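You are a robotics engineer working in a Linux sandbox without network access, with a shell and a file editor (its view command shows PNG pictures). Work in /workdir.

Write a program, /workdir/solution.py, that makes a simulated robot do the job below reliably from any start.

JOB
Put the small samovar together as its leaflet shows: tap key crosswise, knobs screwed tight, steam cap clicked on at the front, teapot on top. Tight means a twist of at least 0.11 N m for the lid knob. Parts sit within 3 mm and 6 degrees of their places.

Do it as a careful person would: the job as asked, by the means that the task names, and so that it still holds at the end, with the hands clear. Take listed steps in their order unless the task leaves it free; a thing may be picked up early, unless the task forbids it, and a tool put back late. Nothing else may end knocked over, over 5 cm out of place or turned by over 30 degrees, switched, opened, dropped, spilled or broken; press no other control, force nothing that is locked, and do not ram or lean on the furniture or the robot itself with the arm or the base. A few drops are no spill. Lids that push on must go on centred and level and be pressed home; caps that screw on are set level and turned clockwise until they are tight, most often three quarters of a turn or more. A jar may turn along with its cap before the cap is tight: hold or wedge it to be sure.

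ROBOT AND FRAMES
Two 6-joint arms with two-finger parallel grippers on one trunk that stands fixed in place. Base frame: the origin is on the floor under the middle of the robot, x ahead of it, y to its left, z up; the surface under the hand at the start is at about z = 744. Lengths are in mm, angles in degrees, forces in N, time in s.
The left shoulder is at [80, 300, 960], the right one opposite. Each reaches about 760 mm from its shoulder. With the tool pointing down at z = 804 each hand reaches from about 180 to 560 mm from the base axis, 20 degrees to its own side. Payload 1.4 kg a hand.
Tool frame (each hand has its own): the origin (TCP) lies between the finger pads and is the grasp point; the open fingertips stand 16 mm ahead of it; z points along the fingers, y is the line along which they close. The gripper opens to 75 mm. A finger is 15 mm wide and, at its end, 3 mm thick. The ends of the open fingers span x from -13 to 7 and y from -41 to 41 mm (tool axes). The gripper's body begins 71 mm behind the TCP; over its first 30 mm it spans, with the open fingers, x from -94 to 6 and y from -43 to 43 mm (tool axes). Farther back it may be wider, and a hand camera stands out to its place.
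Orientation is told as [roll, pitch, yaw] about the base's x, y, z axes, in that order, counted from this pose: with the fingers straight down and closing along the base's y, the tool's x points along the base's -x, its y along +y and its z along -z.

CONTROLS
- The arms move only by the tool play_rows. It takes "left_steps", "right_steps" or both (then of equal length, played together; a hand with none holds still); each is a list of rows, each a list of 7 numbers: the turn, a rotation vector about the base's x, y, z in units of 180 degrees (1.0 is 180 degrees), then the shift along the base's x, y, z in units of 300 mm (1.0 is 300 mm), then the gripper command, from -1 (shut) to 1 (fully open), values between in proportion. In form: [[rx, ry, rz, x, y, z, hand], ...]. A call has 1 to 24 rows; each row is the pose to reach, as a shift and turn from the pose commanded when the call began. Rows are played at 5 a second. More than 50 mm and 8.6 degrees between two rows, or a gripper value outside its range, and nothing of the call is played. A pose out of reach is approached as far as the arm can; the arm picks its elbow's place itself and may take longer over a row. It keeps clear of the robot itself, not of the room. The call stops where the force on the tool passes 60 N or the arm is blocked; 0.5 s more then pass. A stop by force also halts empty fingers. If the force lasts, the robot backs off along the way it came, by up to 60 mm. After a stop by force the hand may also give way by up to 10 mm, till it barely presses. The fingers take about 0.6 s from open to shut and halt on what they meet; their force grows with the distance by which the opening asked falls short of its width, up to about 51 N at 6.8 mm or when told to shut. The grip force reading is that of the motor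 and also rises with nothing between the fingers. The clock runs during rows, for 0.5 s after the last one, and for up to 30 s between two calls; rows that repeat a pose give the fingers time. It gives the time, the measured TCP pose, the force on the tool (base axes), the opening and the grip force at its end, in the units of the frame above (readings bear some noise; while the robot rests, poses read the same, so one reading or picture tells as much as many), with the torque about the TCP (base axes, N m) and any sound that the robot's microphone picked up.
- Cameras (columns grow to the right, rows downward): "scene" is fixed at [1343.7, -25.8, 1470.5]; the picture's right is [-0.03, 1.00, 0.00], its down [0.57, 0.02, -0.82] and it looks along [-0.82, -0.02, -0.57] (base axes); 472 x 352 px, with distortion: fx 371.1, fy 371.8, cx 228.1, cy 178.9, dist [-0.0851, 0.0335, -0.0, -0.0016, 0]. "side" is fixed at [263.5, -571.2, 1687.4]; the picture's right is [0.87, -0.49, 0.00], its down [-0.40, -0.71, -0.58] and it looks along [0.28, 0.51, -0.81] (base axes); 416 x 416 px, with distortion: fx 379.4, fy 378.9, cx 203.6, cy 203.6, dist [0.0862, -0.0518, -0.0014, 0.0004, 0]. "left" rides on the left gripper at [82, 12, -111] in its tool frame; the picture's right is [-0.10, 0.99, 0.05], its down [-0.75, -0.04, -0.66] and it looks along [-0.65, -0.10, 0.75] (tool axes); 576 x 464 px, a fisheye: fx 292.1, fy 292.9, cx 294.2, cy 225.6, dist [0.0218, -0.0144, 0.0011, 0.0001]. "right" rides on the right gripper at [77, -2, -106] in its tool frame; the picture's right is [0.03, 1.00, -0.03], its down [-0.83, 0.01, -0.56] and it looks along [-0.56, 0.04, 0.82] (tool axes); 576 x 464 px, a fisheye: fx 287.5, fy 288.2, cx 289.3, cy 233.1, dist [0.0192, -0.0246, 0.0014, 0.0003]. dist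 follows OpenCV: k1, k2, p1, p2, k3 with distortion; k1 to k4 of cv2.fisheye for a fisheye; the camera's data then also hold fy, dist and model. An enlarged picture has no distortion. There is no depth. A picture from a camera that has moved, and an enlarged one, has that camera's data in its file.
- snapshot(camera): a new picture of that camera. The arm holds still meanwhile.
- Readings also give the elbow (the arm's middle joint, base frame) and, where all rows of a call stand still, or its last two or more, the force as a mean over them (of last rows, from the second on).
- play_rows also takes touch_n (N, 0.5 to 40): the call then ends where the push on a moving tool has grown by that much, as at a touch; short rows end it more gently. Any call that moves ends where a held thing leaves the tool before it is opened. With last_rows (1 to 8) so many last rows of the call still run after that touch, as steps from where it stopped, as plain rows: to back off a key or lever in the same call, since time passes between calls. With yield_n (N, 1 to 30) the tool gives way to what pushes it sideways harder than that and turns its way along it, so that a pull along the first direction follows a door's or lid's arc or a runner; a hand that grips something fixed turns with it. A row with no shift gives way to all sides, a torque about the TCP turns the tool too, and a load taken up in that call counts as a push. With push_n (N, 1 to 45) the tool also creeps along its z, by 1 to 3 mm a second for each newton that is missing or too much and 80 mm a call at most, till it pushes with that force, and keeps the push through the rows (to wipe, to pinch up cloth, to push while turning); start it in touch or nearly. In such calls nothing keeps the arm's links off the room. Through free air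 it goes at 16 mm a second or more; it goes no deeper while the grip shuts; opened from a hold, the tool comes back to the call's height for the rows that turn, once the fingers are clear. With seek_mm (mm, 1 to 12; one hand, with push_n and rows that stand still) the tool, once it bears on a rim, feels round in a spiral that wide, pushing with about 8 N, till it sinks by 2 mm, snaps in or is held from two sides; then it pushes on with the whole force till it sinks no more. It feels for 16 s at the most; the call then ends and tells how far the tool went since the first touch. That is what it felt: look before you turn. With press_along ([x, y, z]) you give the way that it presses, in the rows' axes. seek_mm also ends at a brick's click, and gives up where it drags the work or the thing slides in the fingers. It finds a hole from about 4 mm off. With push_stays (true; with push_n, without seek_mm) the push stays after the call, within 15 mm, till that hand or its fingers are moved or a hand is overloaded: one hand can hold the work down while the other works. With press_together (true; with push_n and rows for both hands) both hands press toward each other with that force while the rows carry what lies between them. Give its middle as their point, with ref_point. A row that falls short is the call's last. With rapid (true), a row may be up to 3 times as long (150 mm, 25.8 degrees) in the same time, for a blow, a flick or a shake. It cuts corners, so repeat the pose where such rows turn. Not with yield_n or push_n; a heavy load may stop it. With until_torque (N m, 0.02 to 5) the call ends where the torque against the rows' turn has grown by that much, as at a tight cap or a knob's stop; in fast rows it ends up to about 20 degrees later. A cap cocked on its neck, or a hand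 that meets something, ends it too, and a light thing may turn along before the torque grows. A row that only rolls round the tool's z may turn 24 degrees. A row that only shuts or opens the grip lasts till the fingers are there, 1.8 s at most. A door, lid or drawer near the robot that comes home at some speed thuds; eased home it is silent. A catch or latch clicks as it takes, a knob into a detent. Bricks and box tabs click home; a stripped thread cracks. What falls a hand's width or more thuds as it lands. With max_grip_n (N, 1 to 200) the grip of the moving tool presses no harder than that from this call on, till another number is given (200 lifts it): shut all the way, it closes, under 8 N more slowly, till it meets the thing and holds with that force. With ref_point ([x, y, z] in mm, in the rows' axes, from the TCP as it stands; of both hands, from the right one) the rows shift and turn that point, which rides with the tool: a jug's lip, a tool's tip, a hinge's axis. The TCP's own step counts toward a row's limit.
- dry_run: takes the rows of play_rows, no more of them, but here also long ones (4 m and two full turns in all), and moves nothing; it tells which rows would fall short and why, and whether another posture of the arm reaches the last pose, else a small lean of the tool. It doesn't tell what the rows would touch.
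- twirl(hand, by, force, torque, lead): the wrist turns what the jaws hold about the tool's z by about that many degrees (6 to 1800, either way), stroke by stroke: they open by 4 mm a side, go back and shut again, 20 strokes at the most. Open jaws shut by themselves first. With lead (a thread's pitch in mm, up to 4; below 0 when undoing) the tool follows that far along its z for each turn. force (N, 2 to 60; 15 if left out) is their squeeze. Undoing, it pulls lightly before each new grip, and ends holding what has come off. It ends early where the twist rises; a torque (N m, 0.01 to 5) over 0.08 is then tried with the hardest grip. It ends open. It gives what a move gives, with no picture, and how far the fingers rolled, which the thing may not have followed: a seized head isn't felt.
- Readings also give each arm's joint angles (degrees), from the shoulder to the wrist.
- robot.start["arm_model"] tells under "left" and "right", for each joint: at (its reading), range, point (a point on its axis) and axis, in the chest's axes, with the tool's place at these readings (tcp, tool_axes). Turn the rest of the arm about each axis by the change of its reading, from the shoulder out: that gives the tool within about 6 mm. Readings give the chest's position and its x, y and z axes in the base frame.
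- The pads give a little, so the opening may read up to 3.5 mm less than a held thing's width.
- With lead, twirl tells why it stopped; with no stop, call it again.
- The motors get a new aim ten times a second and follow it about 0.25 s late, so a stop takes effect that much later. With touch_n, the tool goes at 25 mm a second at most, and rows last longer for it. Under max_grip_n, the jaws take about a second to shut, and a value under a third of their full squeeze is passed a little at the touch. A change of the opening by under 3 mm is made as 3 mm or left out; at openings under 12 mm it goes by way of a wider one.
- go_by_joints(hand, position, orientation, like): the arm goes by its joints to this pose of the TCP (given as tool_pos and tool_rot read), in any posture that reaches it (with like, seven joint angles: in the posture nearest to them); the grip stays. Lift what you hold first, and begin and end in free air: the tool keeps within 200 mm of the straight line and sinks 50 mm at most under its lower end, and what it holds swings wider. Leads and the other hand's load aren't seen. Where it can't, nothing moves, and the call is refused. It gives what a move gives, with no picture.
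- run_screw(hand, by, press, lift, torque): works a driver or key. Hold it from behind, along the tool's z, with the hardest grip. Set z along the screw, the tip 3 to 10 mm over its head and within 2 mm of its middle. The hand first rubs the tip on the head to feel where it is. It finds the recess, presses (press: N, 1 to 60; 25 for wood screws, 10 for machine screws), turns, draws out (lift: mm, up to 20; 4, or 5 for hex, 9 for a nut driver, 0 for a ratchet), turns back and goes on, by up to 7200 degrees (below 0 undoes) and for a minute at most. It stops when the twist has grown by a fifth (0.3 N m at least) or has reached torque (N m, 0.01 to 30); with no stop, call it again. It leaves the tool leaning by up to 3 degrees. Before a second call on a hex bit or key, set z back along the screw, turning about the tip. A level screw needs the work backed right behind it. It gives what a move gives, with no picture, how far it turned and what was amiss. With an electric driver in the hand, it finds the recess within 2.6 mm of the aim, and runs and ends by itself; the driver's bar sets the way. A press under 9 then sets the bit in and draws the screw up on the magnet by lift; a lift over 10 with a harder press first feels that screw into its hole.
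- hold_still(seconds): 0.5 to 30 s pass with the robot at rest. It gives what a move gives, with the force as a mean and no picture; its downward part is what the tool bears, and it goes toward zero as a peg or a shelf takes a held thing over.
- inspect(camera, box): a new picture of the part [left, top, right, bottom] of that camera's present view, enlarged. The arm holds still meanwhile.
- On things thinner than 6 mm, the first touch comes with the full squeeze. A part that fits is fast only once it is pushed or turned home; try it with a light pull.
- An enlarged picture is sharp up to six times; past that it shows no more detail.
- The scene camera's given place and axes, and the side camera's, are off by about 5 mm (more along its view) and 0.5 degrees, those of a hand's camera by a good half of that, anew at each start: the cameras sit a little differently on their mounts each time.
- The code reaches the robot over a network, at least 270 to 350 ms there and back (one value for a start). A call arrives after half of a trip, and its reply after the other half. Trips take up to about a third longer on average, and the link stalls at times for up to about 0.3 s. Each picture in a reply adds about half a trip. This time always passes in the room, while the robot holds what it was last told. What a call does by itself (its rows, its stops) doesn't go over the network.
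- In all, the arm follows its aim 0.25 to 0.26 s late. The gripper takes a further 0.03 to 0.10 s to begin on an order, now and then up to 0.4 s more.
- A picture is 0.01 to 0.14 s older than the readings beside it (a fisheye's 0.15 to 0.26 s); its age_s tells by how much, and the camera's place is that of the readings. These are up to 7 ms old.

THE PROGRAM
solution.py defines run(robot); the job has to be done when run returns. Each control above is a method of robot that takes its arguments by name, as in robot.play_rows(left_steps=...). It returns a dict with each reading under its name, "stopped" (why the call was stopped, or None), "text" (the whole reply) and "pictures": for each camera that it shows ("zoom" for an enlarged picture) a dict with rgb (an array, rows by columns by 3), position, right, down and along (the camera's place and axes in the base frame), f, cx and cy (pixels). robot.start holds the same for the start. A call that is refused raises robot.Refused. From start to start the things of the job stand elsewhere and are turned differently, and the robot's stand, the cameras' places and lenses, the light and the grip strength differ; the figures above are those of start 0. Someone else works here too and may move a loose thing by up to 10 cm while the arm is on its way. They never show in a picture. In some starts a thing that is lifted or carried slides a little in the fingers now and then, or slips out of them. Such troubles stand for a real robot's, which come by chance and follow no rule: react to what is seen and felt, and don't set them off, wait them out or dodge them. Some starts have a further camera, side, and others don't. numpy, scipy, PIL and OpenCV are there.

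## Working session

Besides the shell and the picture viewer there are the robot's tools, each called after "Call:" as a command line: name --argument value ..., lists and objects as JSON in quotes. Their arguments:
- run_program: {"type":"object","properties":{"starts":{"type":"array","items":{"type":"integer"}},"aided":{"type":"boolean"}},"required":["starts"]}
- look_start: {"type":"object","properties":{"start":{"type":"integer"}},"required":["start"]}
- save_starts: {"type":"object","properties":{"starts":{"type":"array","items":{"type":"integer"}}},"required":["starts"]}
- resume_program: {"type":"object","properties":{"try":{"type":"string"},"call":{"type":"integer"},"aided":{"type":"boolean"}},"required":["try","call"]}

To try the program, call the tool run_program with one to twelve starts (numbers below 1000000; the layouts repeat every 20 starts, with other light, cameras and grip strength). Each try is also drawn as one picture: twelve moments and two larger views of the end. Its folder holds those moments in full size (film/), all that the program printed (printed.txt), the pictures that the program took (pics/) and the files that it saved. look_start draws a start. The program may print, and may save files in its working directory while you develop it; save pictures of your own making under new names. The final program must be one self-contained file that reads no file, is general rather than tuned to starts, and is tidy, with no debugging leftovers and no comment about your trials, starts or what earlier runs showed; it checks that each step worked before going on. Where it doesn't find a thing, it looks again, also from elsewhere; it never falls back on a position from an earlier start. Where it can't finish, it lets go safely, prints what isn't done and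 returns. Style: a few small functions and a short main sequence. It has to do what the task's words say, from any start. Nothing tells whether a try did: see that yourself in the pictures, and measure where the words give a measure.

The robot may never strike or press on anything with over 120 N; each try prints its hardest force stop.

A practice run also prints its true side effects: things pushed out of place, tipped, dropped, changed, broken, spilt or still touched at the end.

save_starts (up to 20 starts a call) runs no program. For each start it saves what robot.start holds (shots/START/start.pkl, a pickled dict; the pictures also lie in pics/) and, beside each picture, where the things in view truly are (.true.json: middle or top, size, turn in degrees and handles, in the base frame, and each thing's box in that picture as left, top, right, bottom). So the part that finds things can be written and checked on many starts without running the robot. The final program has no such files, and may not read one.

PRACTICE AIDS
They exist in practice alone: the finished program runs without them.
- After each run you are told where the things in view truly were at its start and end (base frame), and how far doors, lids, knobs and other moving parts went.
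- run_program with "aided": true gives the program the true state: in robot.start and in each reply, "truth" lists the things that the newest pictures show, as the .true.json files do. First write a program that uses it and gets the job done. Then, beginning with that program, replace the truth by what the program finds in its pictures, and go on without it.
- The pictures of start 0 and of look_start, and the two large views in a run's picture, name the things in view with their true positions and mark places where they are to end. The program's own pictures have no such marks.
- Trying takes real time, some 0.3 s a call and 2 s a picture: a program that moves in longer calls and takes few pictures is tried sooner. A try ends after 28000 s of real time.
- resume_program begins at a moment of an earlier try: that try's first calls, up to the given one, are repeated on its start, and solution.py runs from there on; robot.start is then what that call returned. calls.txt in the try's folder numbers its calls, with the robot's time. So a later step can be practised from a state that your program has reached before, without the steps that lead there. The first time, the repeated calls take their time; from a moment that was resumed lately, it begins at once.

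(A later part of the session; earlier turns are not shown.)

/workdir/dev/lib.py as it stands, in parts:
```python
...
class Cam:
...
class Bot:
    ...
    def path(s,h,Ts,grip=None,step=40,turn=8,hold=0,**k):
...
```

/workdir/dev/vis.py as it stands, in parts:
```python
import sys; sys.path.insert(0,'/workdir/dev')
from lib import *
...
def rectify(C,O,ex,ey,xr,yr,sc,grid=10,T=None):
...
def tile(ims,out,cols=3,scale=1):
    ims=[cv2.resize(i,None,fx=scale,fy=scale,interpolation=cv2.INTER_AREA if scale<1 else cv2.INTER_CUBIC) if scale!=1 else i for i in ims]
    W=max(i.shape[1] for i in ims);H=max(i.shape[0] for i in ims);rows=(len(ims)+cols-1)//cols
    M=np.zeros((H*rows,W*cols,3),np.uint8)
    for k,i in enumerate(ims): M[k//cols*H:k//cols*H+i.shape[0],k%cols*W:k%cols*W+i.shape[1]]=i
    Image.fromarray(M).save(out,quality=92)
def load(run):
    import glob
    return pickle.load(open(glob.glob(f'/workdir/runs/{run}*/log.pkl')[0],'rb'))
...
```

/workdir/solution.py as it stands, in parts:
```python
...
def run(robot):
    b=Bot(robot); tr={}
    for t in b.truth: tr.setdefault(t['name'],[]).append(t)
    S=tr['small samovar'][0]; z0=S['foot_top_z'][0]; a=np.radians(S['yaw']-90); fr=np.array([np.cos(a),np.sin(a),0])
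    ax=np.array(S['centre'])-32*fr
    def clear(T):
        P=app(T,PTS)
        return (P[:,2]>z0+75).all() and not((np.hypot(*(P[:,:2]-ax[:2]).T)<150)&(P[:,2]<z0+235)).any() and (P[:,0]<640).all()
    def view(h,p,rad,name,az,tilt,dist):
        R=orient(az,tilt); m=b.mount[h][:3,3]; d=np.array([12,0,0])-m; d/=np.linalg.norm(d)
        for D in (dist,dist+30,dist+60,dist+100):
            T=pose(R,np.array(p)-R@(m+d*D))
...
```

Call:
save_starts --starts '[40,41,42,43,44,45,46,47,48,49,50,51,52,53,54,55,56,57,58,59]'

```text
shots/40: start.pkl, pics/000_scene.true.json, pics/000_right.true.json, pics/000_left.true.json, pics/000_side.true.json
shots/41: start.pkl, pics/000_scene.true.json, pics/000_right.true.json, pics/000_left.true.json, pics/000_side.true.json
shots/42: start.pkl, pics/000_scene.true.json, pics/000_right.true.json, pics/000_left.true.json, pics/000_side.true.json
shots/43: start.pkl, pics/000_scene.true.json, pics/000_right.true.json, pics/000_left.true.json, pics/000_side.true.json
shots/44: start.pkl, pics/000_scene.true.json, pics/000_right.true.json, pics/000_left.true.json, pics/000_side.true.json
shots/45: start.pkl, pics/000_scene.true.json, pics/000_right.true.json, pics/000_left.true.json, pics/000_side.true.json
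shots/46: start.pkl, pics/000_scene.true.json, pics/000_right.true.json, pics/000_left.true.json, pics/000_side.true.json
shots/47: start.pkl, pics/000_scene.true.json, pics/000_right.true.json, pics/000_left.true.json, pics/000_side.true.json
shots/48: start.pkl, pics/000_scene.true.json, pics/000_right.true.json, pics/000_left.true.json, pics/000_side.true.json
shots/49: start.pkl, pics/000_scene.true.json, pics/000_right.true.json, pics/000_left.true.json, pics/000_side.true.json
shots/50: start.pkl, pics/000_scene.true.json, pics/000_right.true.json, pics/000_left.true.json, pics/000_side.true.json
shots/51: start.pkl, pics/000_scene.true.json, pics/000_right.true.json, pics/000_left.true.json, pics/000_side.true.json
shots/52: start.pkl, pics/000_scene.true.json, pics/000_right.true.json, pics/000_left.true.json, pics/000_side.true.json
shots/53: start.pkl, pics/000_scene.true.json, pics/000_right.true.json, pics/000_left.true.json, pics/000_side.true.json
shots/54: start.pkl, pics/000_scene.true.json, pics/000_right.true.json, pics/000_left.true.json, pics/000_side.true.json
shots/55: start.pkl, pics/000_scene.true.json, pics/000_right.true.json, pics/000_left.true.json, pics/000_side.true.json
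shots/56: start.pkl, pics/000_scene.true.json, pics/000_right.true.json, pics/000_left.true.json, pics/000_side.true.json
shots/57: start.pkl, pics/000_scene.true.json, pics/000_right.true.json, pics/000_left.true.json, pics/000_side.true.json
shots/58: start.pkl, pics/000_scene.true.json, pics/000_right.true.json, pics/000_left.true.json, pics/000_side.true.json
shots/59: start.pkl, pics/000_scene.true.json, pics/000_right.true.json, pics/000_left.true.json, pics/000_side.true.json
```

```bash
cd /workdir; cat > dev/truth.py <<'E'
import json,os
def truth(i):
    T={}
    for c in ['scene','side','left','right']:
        try: t=json.load(open(f'/workdir/shots/{i}/pics/000_{c}.true.json'))['things']
        except: continue
        for x in t: T[(x['name'],tuple(x['centre']))]=x
    o={}
    for x in T.values(): o.setdefault(x['name'],[]).append(x)
    return o
if __name__=='__main__':
  ids=sorted((int(x) for x in os.listdir('/workdir/shots')),key=lambda i:(i%20,i))
  for i in ids:
    T=truth(i)
    def f(n): return ' '.join('(%d,%d %d%s)'%(*x['centre'][:2],x['yaw'],' T%d'%x['tilt'] if x['tilt'] else '') for x in T.get(n,[]))
    print(i,'S'+f('small samovar'),'key'+f('tap key'),'lid'+f('small samovar lid'),'kn'+f('lid knob'),'cap'+f('steam cap'),'cr'+f('samovar crown'),'pot'+f('spotted teapot'),'pl'+f('spotted teapot lid'), '' if os.path.exists(f'/workdir/shots/{i}/pics/000_side.png') else 'NOSIDE')
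E
python3 dev/truth.py
```

```text
0 S(527,-11 -101) key(468,226 -64) lid(633,226 46) kn(537,381 166 T90) (503,326 84 T90) cap(367,-210 10) cr(596,-220 166) pot(445,-308 128) pl(536,-271 12) 
20 S(527,-11 -101) key(468,226 -64) lid(633,226 46) kn(537,381 166 T90) (503,326 84 T90) cap(367,-210 10) cr(596,-220 166) pot(445,-308 128) pl(536,-271 12) 
40 S(527,-11 -101) key(468,226 -64) lid(633,226 46) kn(537,381 166 T90) (503,326 84 T90) cap(367,-210 10) cr(596,-220 166) pot(445,-308 128) pl(536,-271 12) 
1 S(479,29 84) key(393,162 33 T121) lid(517,345 98) kn(295,301 115 T90) (315,277 37 T90) cap(443,-164 -134) cr(589,-146 -173) pot(533,-260 -140) pl(429,-231 178) 
21 S(479,29 84) key(413,144 -26 T101) lid(517,345 98) kn(295,301 114 T90) (315,277 37 T90) cap(443,-164 -134) cr(589,-146 -173) pot(533,-260 -140) pl(429,-231 178) 
41 S(479,29 84) key(396,169 21 T117) lid(517,345 98) kn(295,301 114 T90) (315,276 37 T90) cap(443,-164 -134) cr(589,-146 -173) pot(533,-260 -140) pl(429,-231 178) 
2 S(538,-183 -94) key(432,33 -173) lid(601,60 92) kn(431,145 -124) (403,108 156) cap(433,-336 -106) cr(558,-480 6) pot(431,-441 -127) pl(508,-549 -64) 
22 S(538,-183 -94) key(432,33 -173) lid(601,60 92) kn(431,145 -124) (403,108 156) cap(433,-336 -106) cr(558,-480 6) pot(431,-441 -127) pl(508,-549 -64) 
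42 S(538,-183 -94) key(432,33 -173) lid(601,60 92) kn(431,145 -124) (403,108 156) cap(433,-336 -106) cr(558,-480 6) pot(431,-441 -127) pl(508,-549 -64) 
3 S(460,107 -90) key(342,247 42) lid(443,376 47) kn(254,389 -162 T90) (323,341 -162) cap(387,-127 -36) cr(597,-61 -136) pot(470,-164 -134) pl(567,-158 -170) 
23 S(460,107 -90) key(342,247 42) lid(443,376 47) kn(254,389 -162 T90) (323,341 -162) cap(387,-127 -36) cr(597,-61 -136) pot(470,-164 -134) pl(567,-158 -170) 
43 S(460,107 -90) key(342,247 42) lid(443,376 47) kn(254,389 -162 T90) (323,341 -162) cap(387,-127 -36) cr(597,-61 -136) pot(470,-164 -134) pl(567,-158 -170) 
4 S(412,-231 -101) key(315,17 -110) lid(461,8 -74) kn(341,126 -49 T90) (308,65 78 T90) cap(193,-379 -151) cr(395,-425 -163) pot(237,-468 -39) pl(337,-542 -96) 
24 S(412,-231 -101) key(315,17 -110) lid(461,8 -74) kn(341,126 -49 T90) (308,65 78 T90) cap(193,-379 -151) cr(395,-426 -163) pot(237,-468 -39) pl(337,-542 -96) 
44 S(412,-231 -101) key(315,17 -110) lid(461,8 -74) kn(341,126 -49 T90) (308,65 78 T90) cap(193,-379 -151) cr(395,-426 -163) pot(237,-468 -39) pl(337,-542 -96) 
5 S(511,-179 -110) key(424,63 172) lid(613,40 92) kn(450,208 65) (435,174 28) cap(371,-385 -57) cr(545,-407 28) pot(452,-474 -153) pl(602,-491 -68) 
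25 S(511,-179 -110) key(424,63 172) lid(613,40 92) kn(450,208 65) (435,175 28) cap(371,-385 -57) cr(545,-407 28) pot(452,-474 -153) pl(602,-491 -68) 
45 S(511,-179 -110) key(424,63 172) lid(613,40 92) kn(450,208 65) (435,174 28) cap(371,-385 -57) cr(545,-407 28) pot(452,-474 -153) pl(602,-491 -68) 
6 S(374,-15 -76) key(267,134 -122) lid(431,219 -124) kn(279,307 -146) (289,241 -81 T90) cap(310,-227 56) cr(484,-321 33) pot(383,-265 28) pl(260,-286 178) 
26 S(374,-15 -76) key(267,134 -122) lid(431,219 -124) kn(279,307 -146) (289,241 -81 T90) cap(310,-227 56) cr(484,-321 33) pot(383,-265 28) pl(260,-286 178) 
46 S(374,-15 -76) key(267,134 -122) lid(431,219 -124) kn(279,307 -146) (289,241 -81 T90) cap(310,-227 56) cr(484,-321 33) pot(383,-265 28) pl(260,-286 178) 
7 S(367,-39 -79) key(324,175 24) lid(478,247 -15) kn(329,312 -44 T90) (308,262 151) cap(317,-190 83) cr(479,-227 -111) pot(355,-268 -103) pl(498,-299 -90) 
27 S(367,-39 -79) key(324,175 24) lid(478,247 -15) kn(329,312 -44 T90) (308,262 151) cap(317,-190 83) cr(479,-227 -111) pot(355,-268 -103) pl(498,-299 -90) 
47 S(367,-39 -79) key(324,175 24) lid(478,247 -15) kn(329,312 -44 T90) (308,262 151) cap(317,-190 83) cr(479,-227 -111) pot(355,-268 -103) pl(498,-299 -90) 
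8 S(459,-144 -79) key(332,97 34) lid(500,194 166) kn(364,253 129) (358,165 8 T90) cap(328,-279 -76) cr(500,-348 -93) pot(376,-357 16) pl(497,-424 83) 
28 S(459,-144 -79) key(332,96 34) lid(500,194 166) kn(364,253 129) (352,187 11 T90) cap(328,-279 -76) cr(500,-349 -93) pot(376,-357 16) pl(496,-425 83) 
48 S(459,-144 -79) key(332,97 34) lid(500,194 166) kn(364,253 129) (352,187 11 T90) cap(328,-279 -76) cr(500,-348 -93) pot(376,-357 16) pl(497,-424 83) 
9 S(391,-86 90) key(325,96 100) lid(503,169 69) kn(348,232 -57 T90) (334,192 -90) cap(221,-250 23) cr(404,-325 -111) pot(276,-352 -111) pl(396,-402 -123) 
29 S(391,-86 90) key(325,96 100) lid(503,169 69) kn(348,232 -57 T90) (334,192 -90) cap(221,-250 23) cr(404,-325 -111) pot(276,-352 -111) pl(396,-402 -123) 
49 S(391,-86 90) key(325,96 100) lid(503,169 69) kn(348,232 -57 T90) (334,192 -90) cap(221,-250 23) cr(404,-325 -111) pot(276,-352 -111) pl(396,-402 -123) 
10 S(492,29 -108) key(383,254 68) lid(579,259 62) kn(362,374 30 T90) (366,298 6 T90) cap(314,-214 -171) cr(498,-242 140) pot(408,-214 96) pl(361,-340 100) 
30 S(492,29 -108) key(383,254 68) lid(579,259 62) kn(362,374 31 T90) (366,298 7 T90) cap(314,-214 -171) cr(498,-242 140) pot(408,-214 96) pl(361,-340 100) 
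50 S(492,29 -108) key(383,254 68) lid(579,259 62) kn(362,374 31 T90) (366,298 7 T90) cap(314,-214 -171) cr(498,-242 140) pot(408,-214 96) pl(361,-340 100) 
11 S(499,-144 -106) key(377,41 44) lid(544,117 -157) kn(370,199 131) (386,136 93) cap(355,-326 34) cr(494,-345 -59) pot(410,-407 -92) pl(539,-448 148) 
31 S(499,-144 -106) key(377,41 44) lid(544,117 -157) kn(370,199 131) (386,136 93) cap(355,-326 34) cr(494,-345 -59) pot(410,-407 -92) pl(539,-448 148) 
51 S(499,-144 -106) key(377,41 44) lid(544,117 -157) kn(370,199 131) (386,136 93) cap(355,-326 34) cr(494,-345 -59) pot(410,-407 -92) pl(539,-448 148) 
12 S(466,-224 -90) key(402,-57 59) lid(615,-53 -166) kn(428,78 80 T90) (454,11 -121) cap(387,-374 58) cr(558,-496 74) pot(419,-495 -122) pl(487,-427 154) 
32 S(466,-224 -90) key(402,-57 59) lid(615,-53 -166) kn(428,78 80 T90) (454,11 -121) cap(387,-374 58) cr(558,-496 74) pot(419,-495 -122) pl(487,-427 154) 
52 S(466,-224 -90) key(402,-57 59) lid(615,-53 -166) kn(428,78 80 T90) (454,11 -121) cap(387,-374 58) cr(558,-496 74) pot(419,-495 -122) pl(487,-427 154) 
13 S(402,95 -97) key(300,275 84) lid(496,378 166) kn(288,442 -171 T90) (294,359 -154 T90) cap(343,-96 175) cr(496,-115 99) pot(427,-165 143) pl(525,-187 -113) 
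33 S(402,95 -97) key(300,275 84) lid(496,378 166) kn(288,442 -172 T90) (294,359 -154 T90) cap(343,-96 175) cr(496,-115 99) pot(427,-165 143) pl(525,-187 -113) 
53 S(402,95 -97) key(300,275 84) lid(496,378 166) kn(288,442 -171 T90) (294,359 -154 T90) cap(343,-96 175) cr(496,-115 99) pot(427,-165 143) pl(525,-187 -113) 
14 S(388,-85 -98) key(297,127 140) lid(453,208 -144) kn(287,247 -36) (295,173 -72) cap(279,-309 153) cr(494,-296 6) pot(377,-339 174) pl(490,-439 -6) 
34 S(388,-85 -98) key(296,127 140) lid(453,208 -144) kn(287,247 -36) (295,173 -72) cap(279,-309 153) cr(494,-296 6) pot(377,-338 174) pl(490,-439 -6) 
54 S(388,-85 -98) key(296,127 140) lid(453,208 -144) kn(287,247 -36) (295,173 -72) cap(279,-309 153) cr(494,-296 6) pot(377,-338 174) pl(490,-439 -6) 
15 S(435,30 -85) key(275,298 -109) lid(456,344 109) kn(274,416 -151) (283,361 -25) cap(303,-167 26) cr(498,-205 -52) pot(387,-202 -25) pl(304,-236 170) 
35 S(435,30 -85) key(275,298 -109) lid(456,344 109) kn(274,416 -151) (283,361 -25) cap(303,-167 26) cr(498,-205 -52) pot(387,-202 -25) pl(304,-236 170) 
55 S(435,30 -85) key(275,298 -109) lid(456,344 109) kn(274,416 -151) (283,361 -25) cap(303,-167 26) cr(498,-205 -52) pot(387,-202 -25) pl(304,-236 170) 
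16 S(432,-53 -128) key(467,172 -166) lid(594,187 47) kn(468,291 176) (450,227 172) cap(326,-252 -21) cr(507,-262 -54) pot(367,-323 53) pl(288,-355 72) 
36 S(432,-53 -128) key(467,172 -166) lid(594,187 47) kn(468,291 176) (450,227 172) cap(326,-252 -21) cr(507,-262 -54) pot(367,-323 53) pl(288,-355 72) 
56 S(432,-53 -128) key(467,172 -166) lid(594,187 47) kn(468,291 176) (450,227 172) cap(326,-252 -21) cr(507,-262 -54) pot(367,-323 53) pl(288,-355 72) 
17 S(418,-42 -63) key(301,107 135) lid(431,268 40) kn(259,257 78) (282,183 63) cap(310,-226 -171) cr(495,-245 -82) pot(362,-300 48) pl(279,-314 65) 
37 S(418,-42 -63) key(301,107 135) lid(431,268 40) kn(259,257 78) (282,183 63) cap(310,-226 -171) cr(495,-245 -82) pot(362,-300 48) pl(279,-314 65) 
57 S(418,-42 -63) key(301,107 135) lid(431,268 40) kn(259,257 78) (282,183 63) cap(310,-226 -171) cr(495,-245 -82) pot(362,-300 48) pl(279,-314 65) 
18 S(393,-68 -113) key(275,116 -54) lid(454,223 -164) kn(253,252 174) (273,183 134) cap(268,-228 54) cr(418,-240 73) pot(327,-355 147) pl(447,-334 -23) 
38 S(393,-68 -113) key(275,116 -54) lid(454,223 -164) kn(253,252 174) (273,183 134) cap(268,-228 54) cr(418,-240 73) pot(327,-355 147) pl(447,-334 -23) 
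58 S(393,-68 -113) key(275,116 -54) lid(454,223 -164) kn(253,252 174) (273,183 134) cap(268,-228 55) cr(418,-240 73) pot(327,-355 147) pl(447,-334 -23) 
19 S(531,-157 -77) key(373,69 83) lid(603,79 56) kn(426,223 72 T90) (434,147 -50) cap(402,-281 -100) cr(585,-377 77) pot(463,-389 139) pl(573,-453 -179) 
39 S(531,-157 -77) key(373,69 83) lid(603,79 56) kn(426,223 72 T90) (434,147 -50) cap(402,-281 -100) cr(585,-377 77) pot(463,-389 139) pl(573,-453 -179) 
59 S(531,-157 -77) key(373,69 83) lid(603,79 56) kn(426,223 72 T90) (434,147 -50) cap(402,-281 -100) cr(585,-377 77) pot(463,-389 139) pl(573,-453 -179) 
```

```bash
cd /workdir; cat > /tmp/a.py <<'E'
import sys; sys.path.insert(0,'/workdir/dev')
from vis import *
from truth import truth
def get(st): return pickle.load(open(f'/workdir/runs/007_start{st}/log.pkl','rb'))
def side(e,p,xr,yr,sc,grid=10):
    C=Cam(e['pic']); d=np.array(p)-C.T[:3,3]; el=np.degrees(np.arctan2(-d[2],np.hypot(*d[:2]))); ex=np.array([d[1],-d[0],0]); ex/=np.linalg.norm(ex)
    im=rectify(C,p,ex,[0,0,1],xr,yr,sc,grid); cv2.putText(im,'el %.0f d %.0f'%(el,np.linalg.norm(d)),(30,30),0,.6,(255,255,255)); return im
def axis(st):
    S=truth(st)['small samovar'][0]; a=np.radians(S['yaw']-90); fr=np.array([np.cos(a),np.sin(a),0])
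    p=np.array(S['centre'])-32*fr; p[2]=S['foot_top_z'][0]; return p,fr
if __name__=='__main__':
  o=[]
  for st,k in ((7,0),(13,3)):
    L=[e for e in get(st) if e['name']=='samovar']; p,fr=axis(st)
    o.append(side(L[k],p,(-150,150),(-30,230),3.2))
  for st,k in ((7,0),(13,0)):
    L=[e for e in get(st) if e['name']=='tap']; p,fr=axis(st)
    o.append(rectify(Cam(L[k]['pic']),p,fr,[0,0,1],(40,160),(20,120),8))
  tile(o,'/tmp/o.jpg',2)
E
cp /tmp/a.py dev/geo.py; python3 /tmp/a.py
```

```text
(no output)
```

View /tmp/o.jpg

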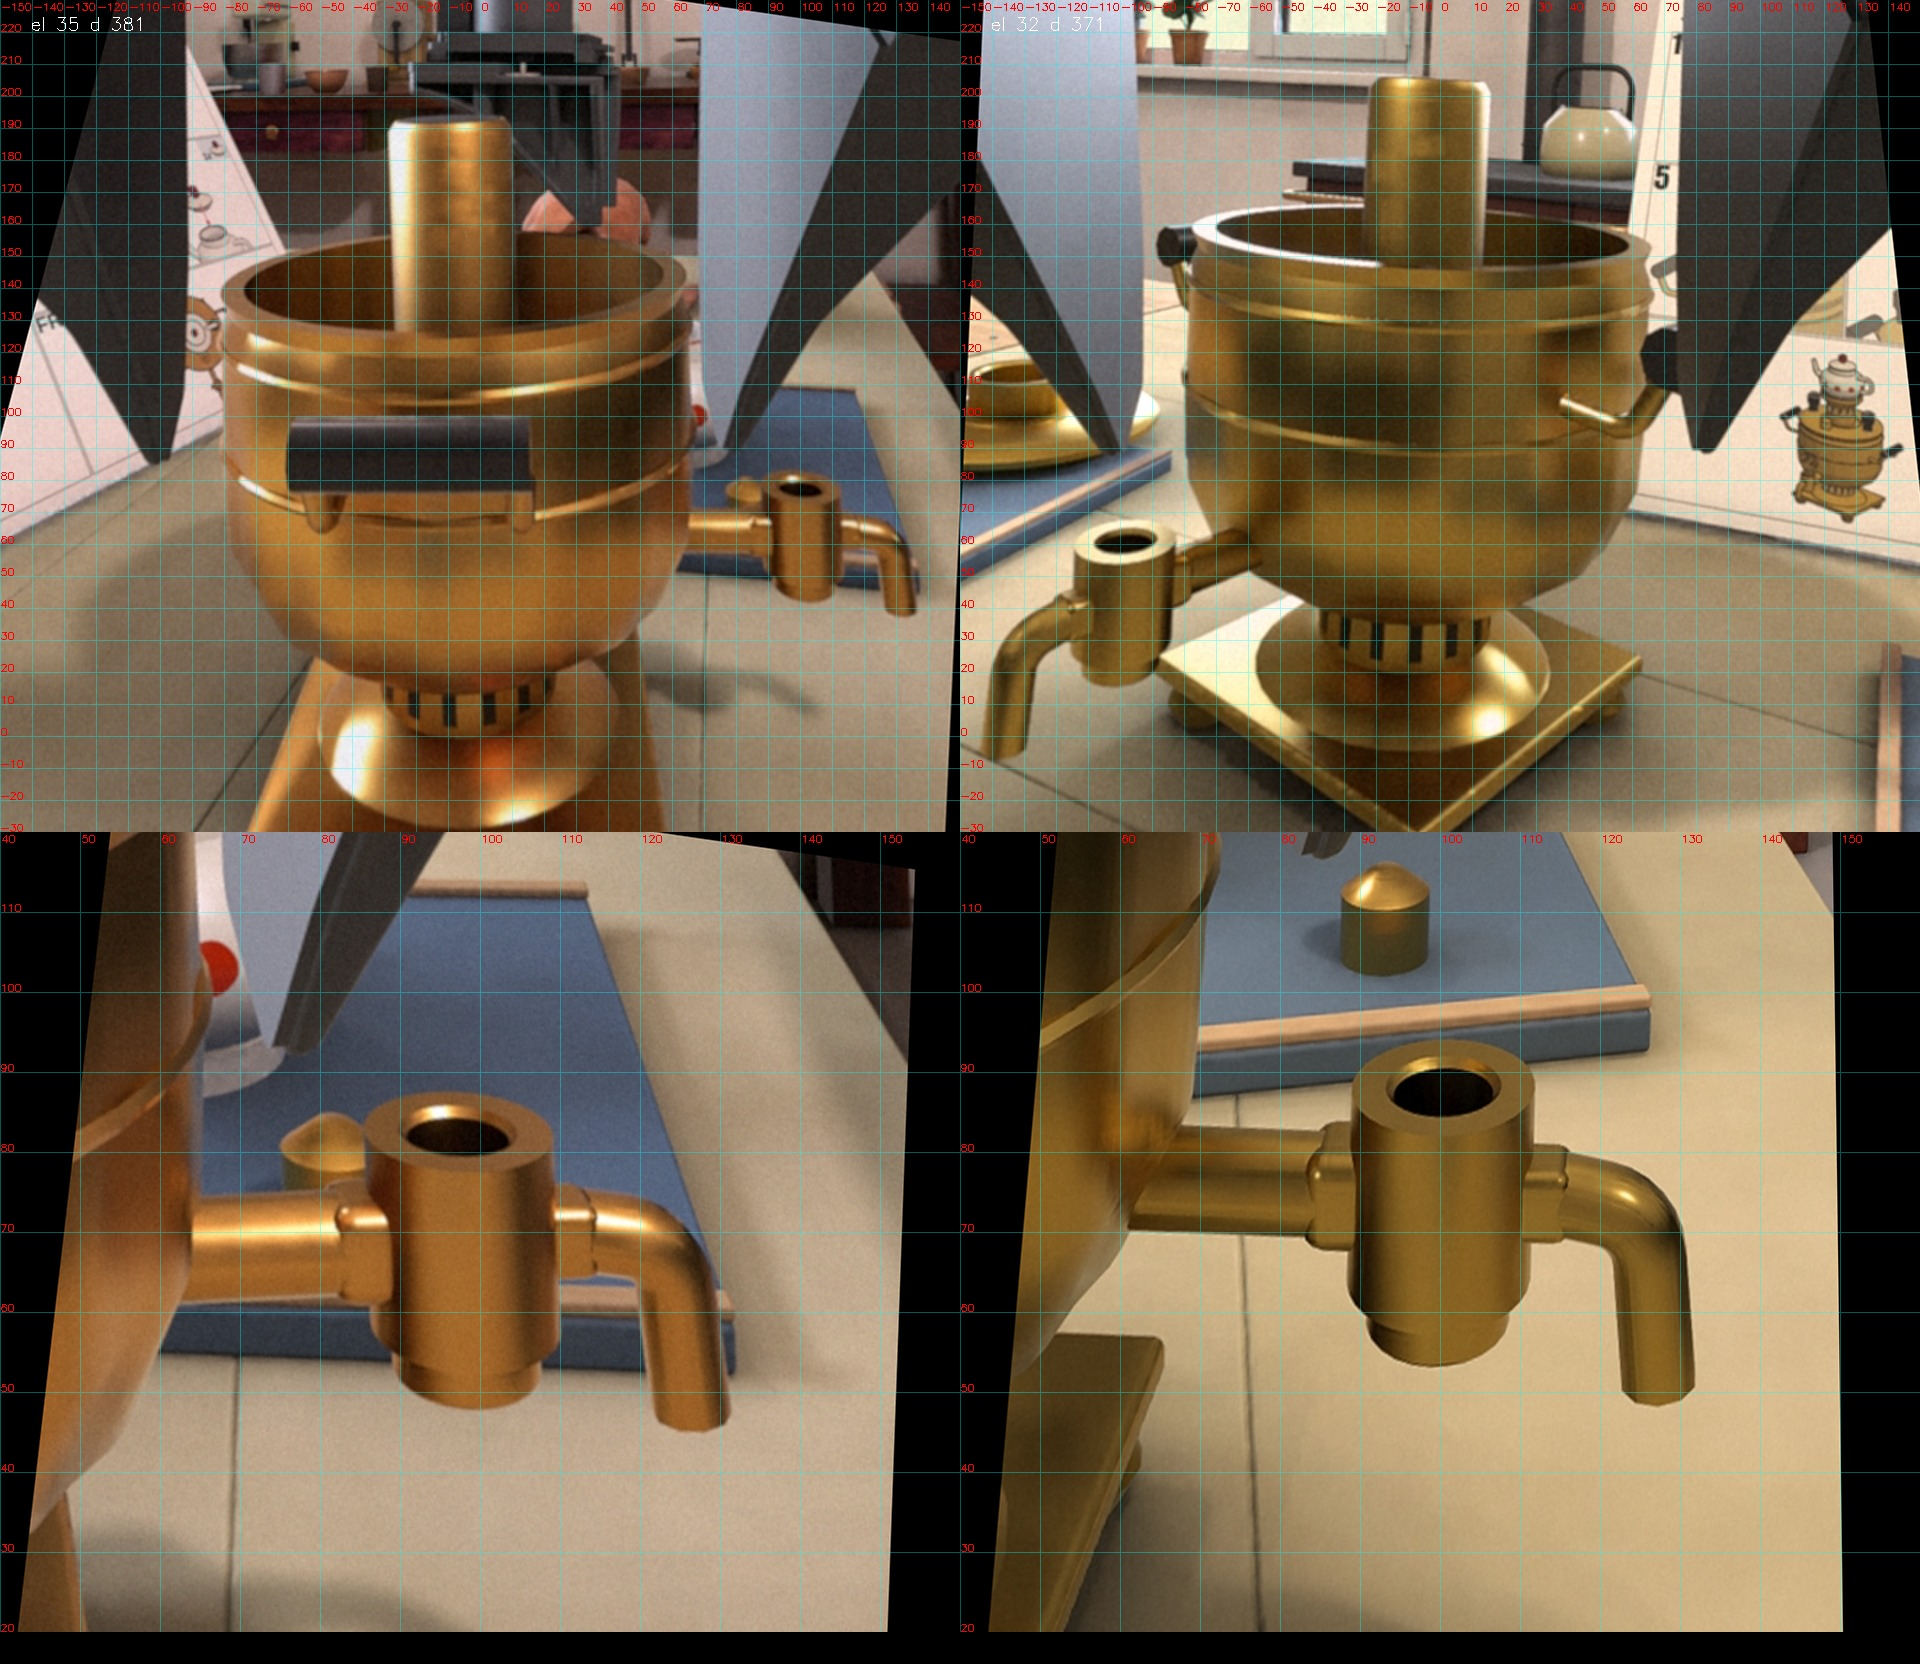

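```bash
cd /workdir; cat > /tmp/a.py <<'E'
import sys; sys.path.insert(0,'/workdir/dev')
from geo import *
def foot(st,n,k=0):
    t=truth(st)[n][k]; return np.array([*t['centre'][:2],t['foot_top_z'][0]])
def E(st,n,k): return [e for e in get(st) if e['name']==n][k]
o=[side(E(13,'small samovar lid',0),foot(13,'small samovar lid'),(-85,85),(-55,65),5.5),
 side(E(1,'spotted teapot',0),foot(1,'spotted teapot'),(-65,65),(-15,77),7.2),
 side(E(7,'samovar crown',0),foot(7,'samovar crown'),(-50,50),(-20,51),9.3),
 side(E(13,'spotted teapot lid',0),foot(13,'spotted teapot lid'),(-35,35),(-15,35),13.3,5),
 side(E(7,'tap key',0),foot(7,'tap key'),(-45,45),(0,65),10.3,5),
 side(E(13,'steam cap',0),foot(13,'steam cap'),(-25,25),(-12,24),18.6,5)]
tile(o,'/tmp/o.jpg',2)
e=E(13,'lid knob',2); t=truth(13)['lid knob']
print(t)
C=Cam(e['pic']); 
tile([rectify(C,[288,442,763.5],[1,0,0],[0,1,0],(-30,30),(-22,22),15,5),
 side(E(13,'tap key',1),foot(13,'tap key'),(-35,35),(-15,65),10,5),
 side(E(13,'spotted teapot',1),foot(13,'spotted teapot'),(-75,75),(-25,85),6),
 rectify(Cam(E(13,'spotted teapot',2)['pic']),foot(13,'spotted teapot')+[0,0,60],[1,0,0],[0,1,0],(-70,70),(-60,60),6.4)],'/tmp/o2.jpg',2)
E
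python3 /tmp/a.py
```

```text
[{'name': 'lid knob', 'centre': [288.0, 442.0, 764.0], 'size': [23.0, 23.0, 35.0], 'yaw': -171.0, 'tilt': 90, 'foot_top_z': [752.0, 775.0]}, {'name': 'lid knob', 'centre': [294.0, 359.0, 764.0], 'size': [23.0, 23.0, 35.0], 'yaw': -154.0, 'tilt': 90, 'foot_top_z': [752.0, 775.0]}]
```

View /tmp/o.jpg

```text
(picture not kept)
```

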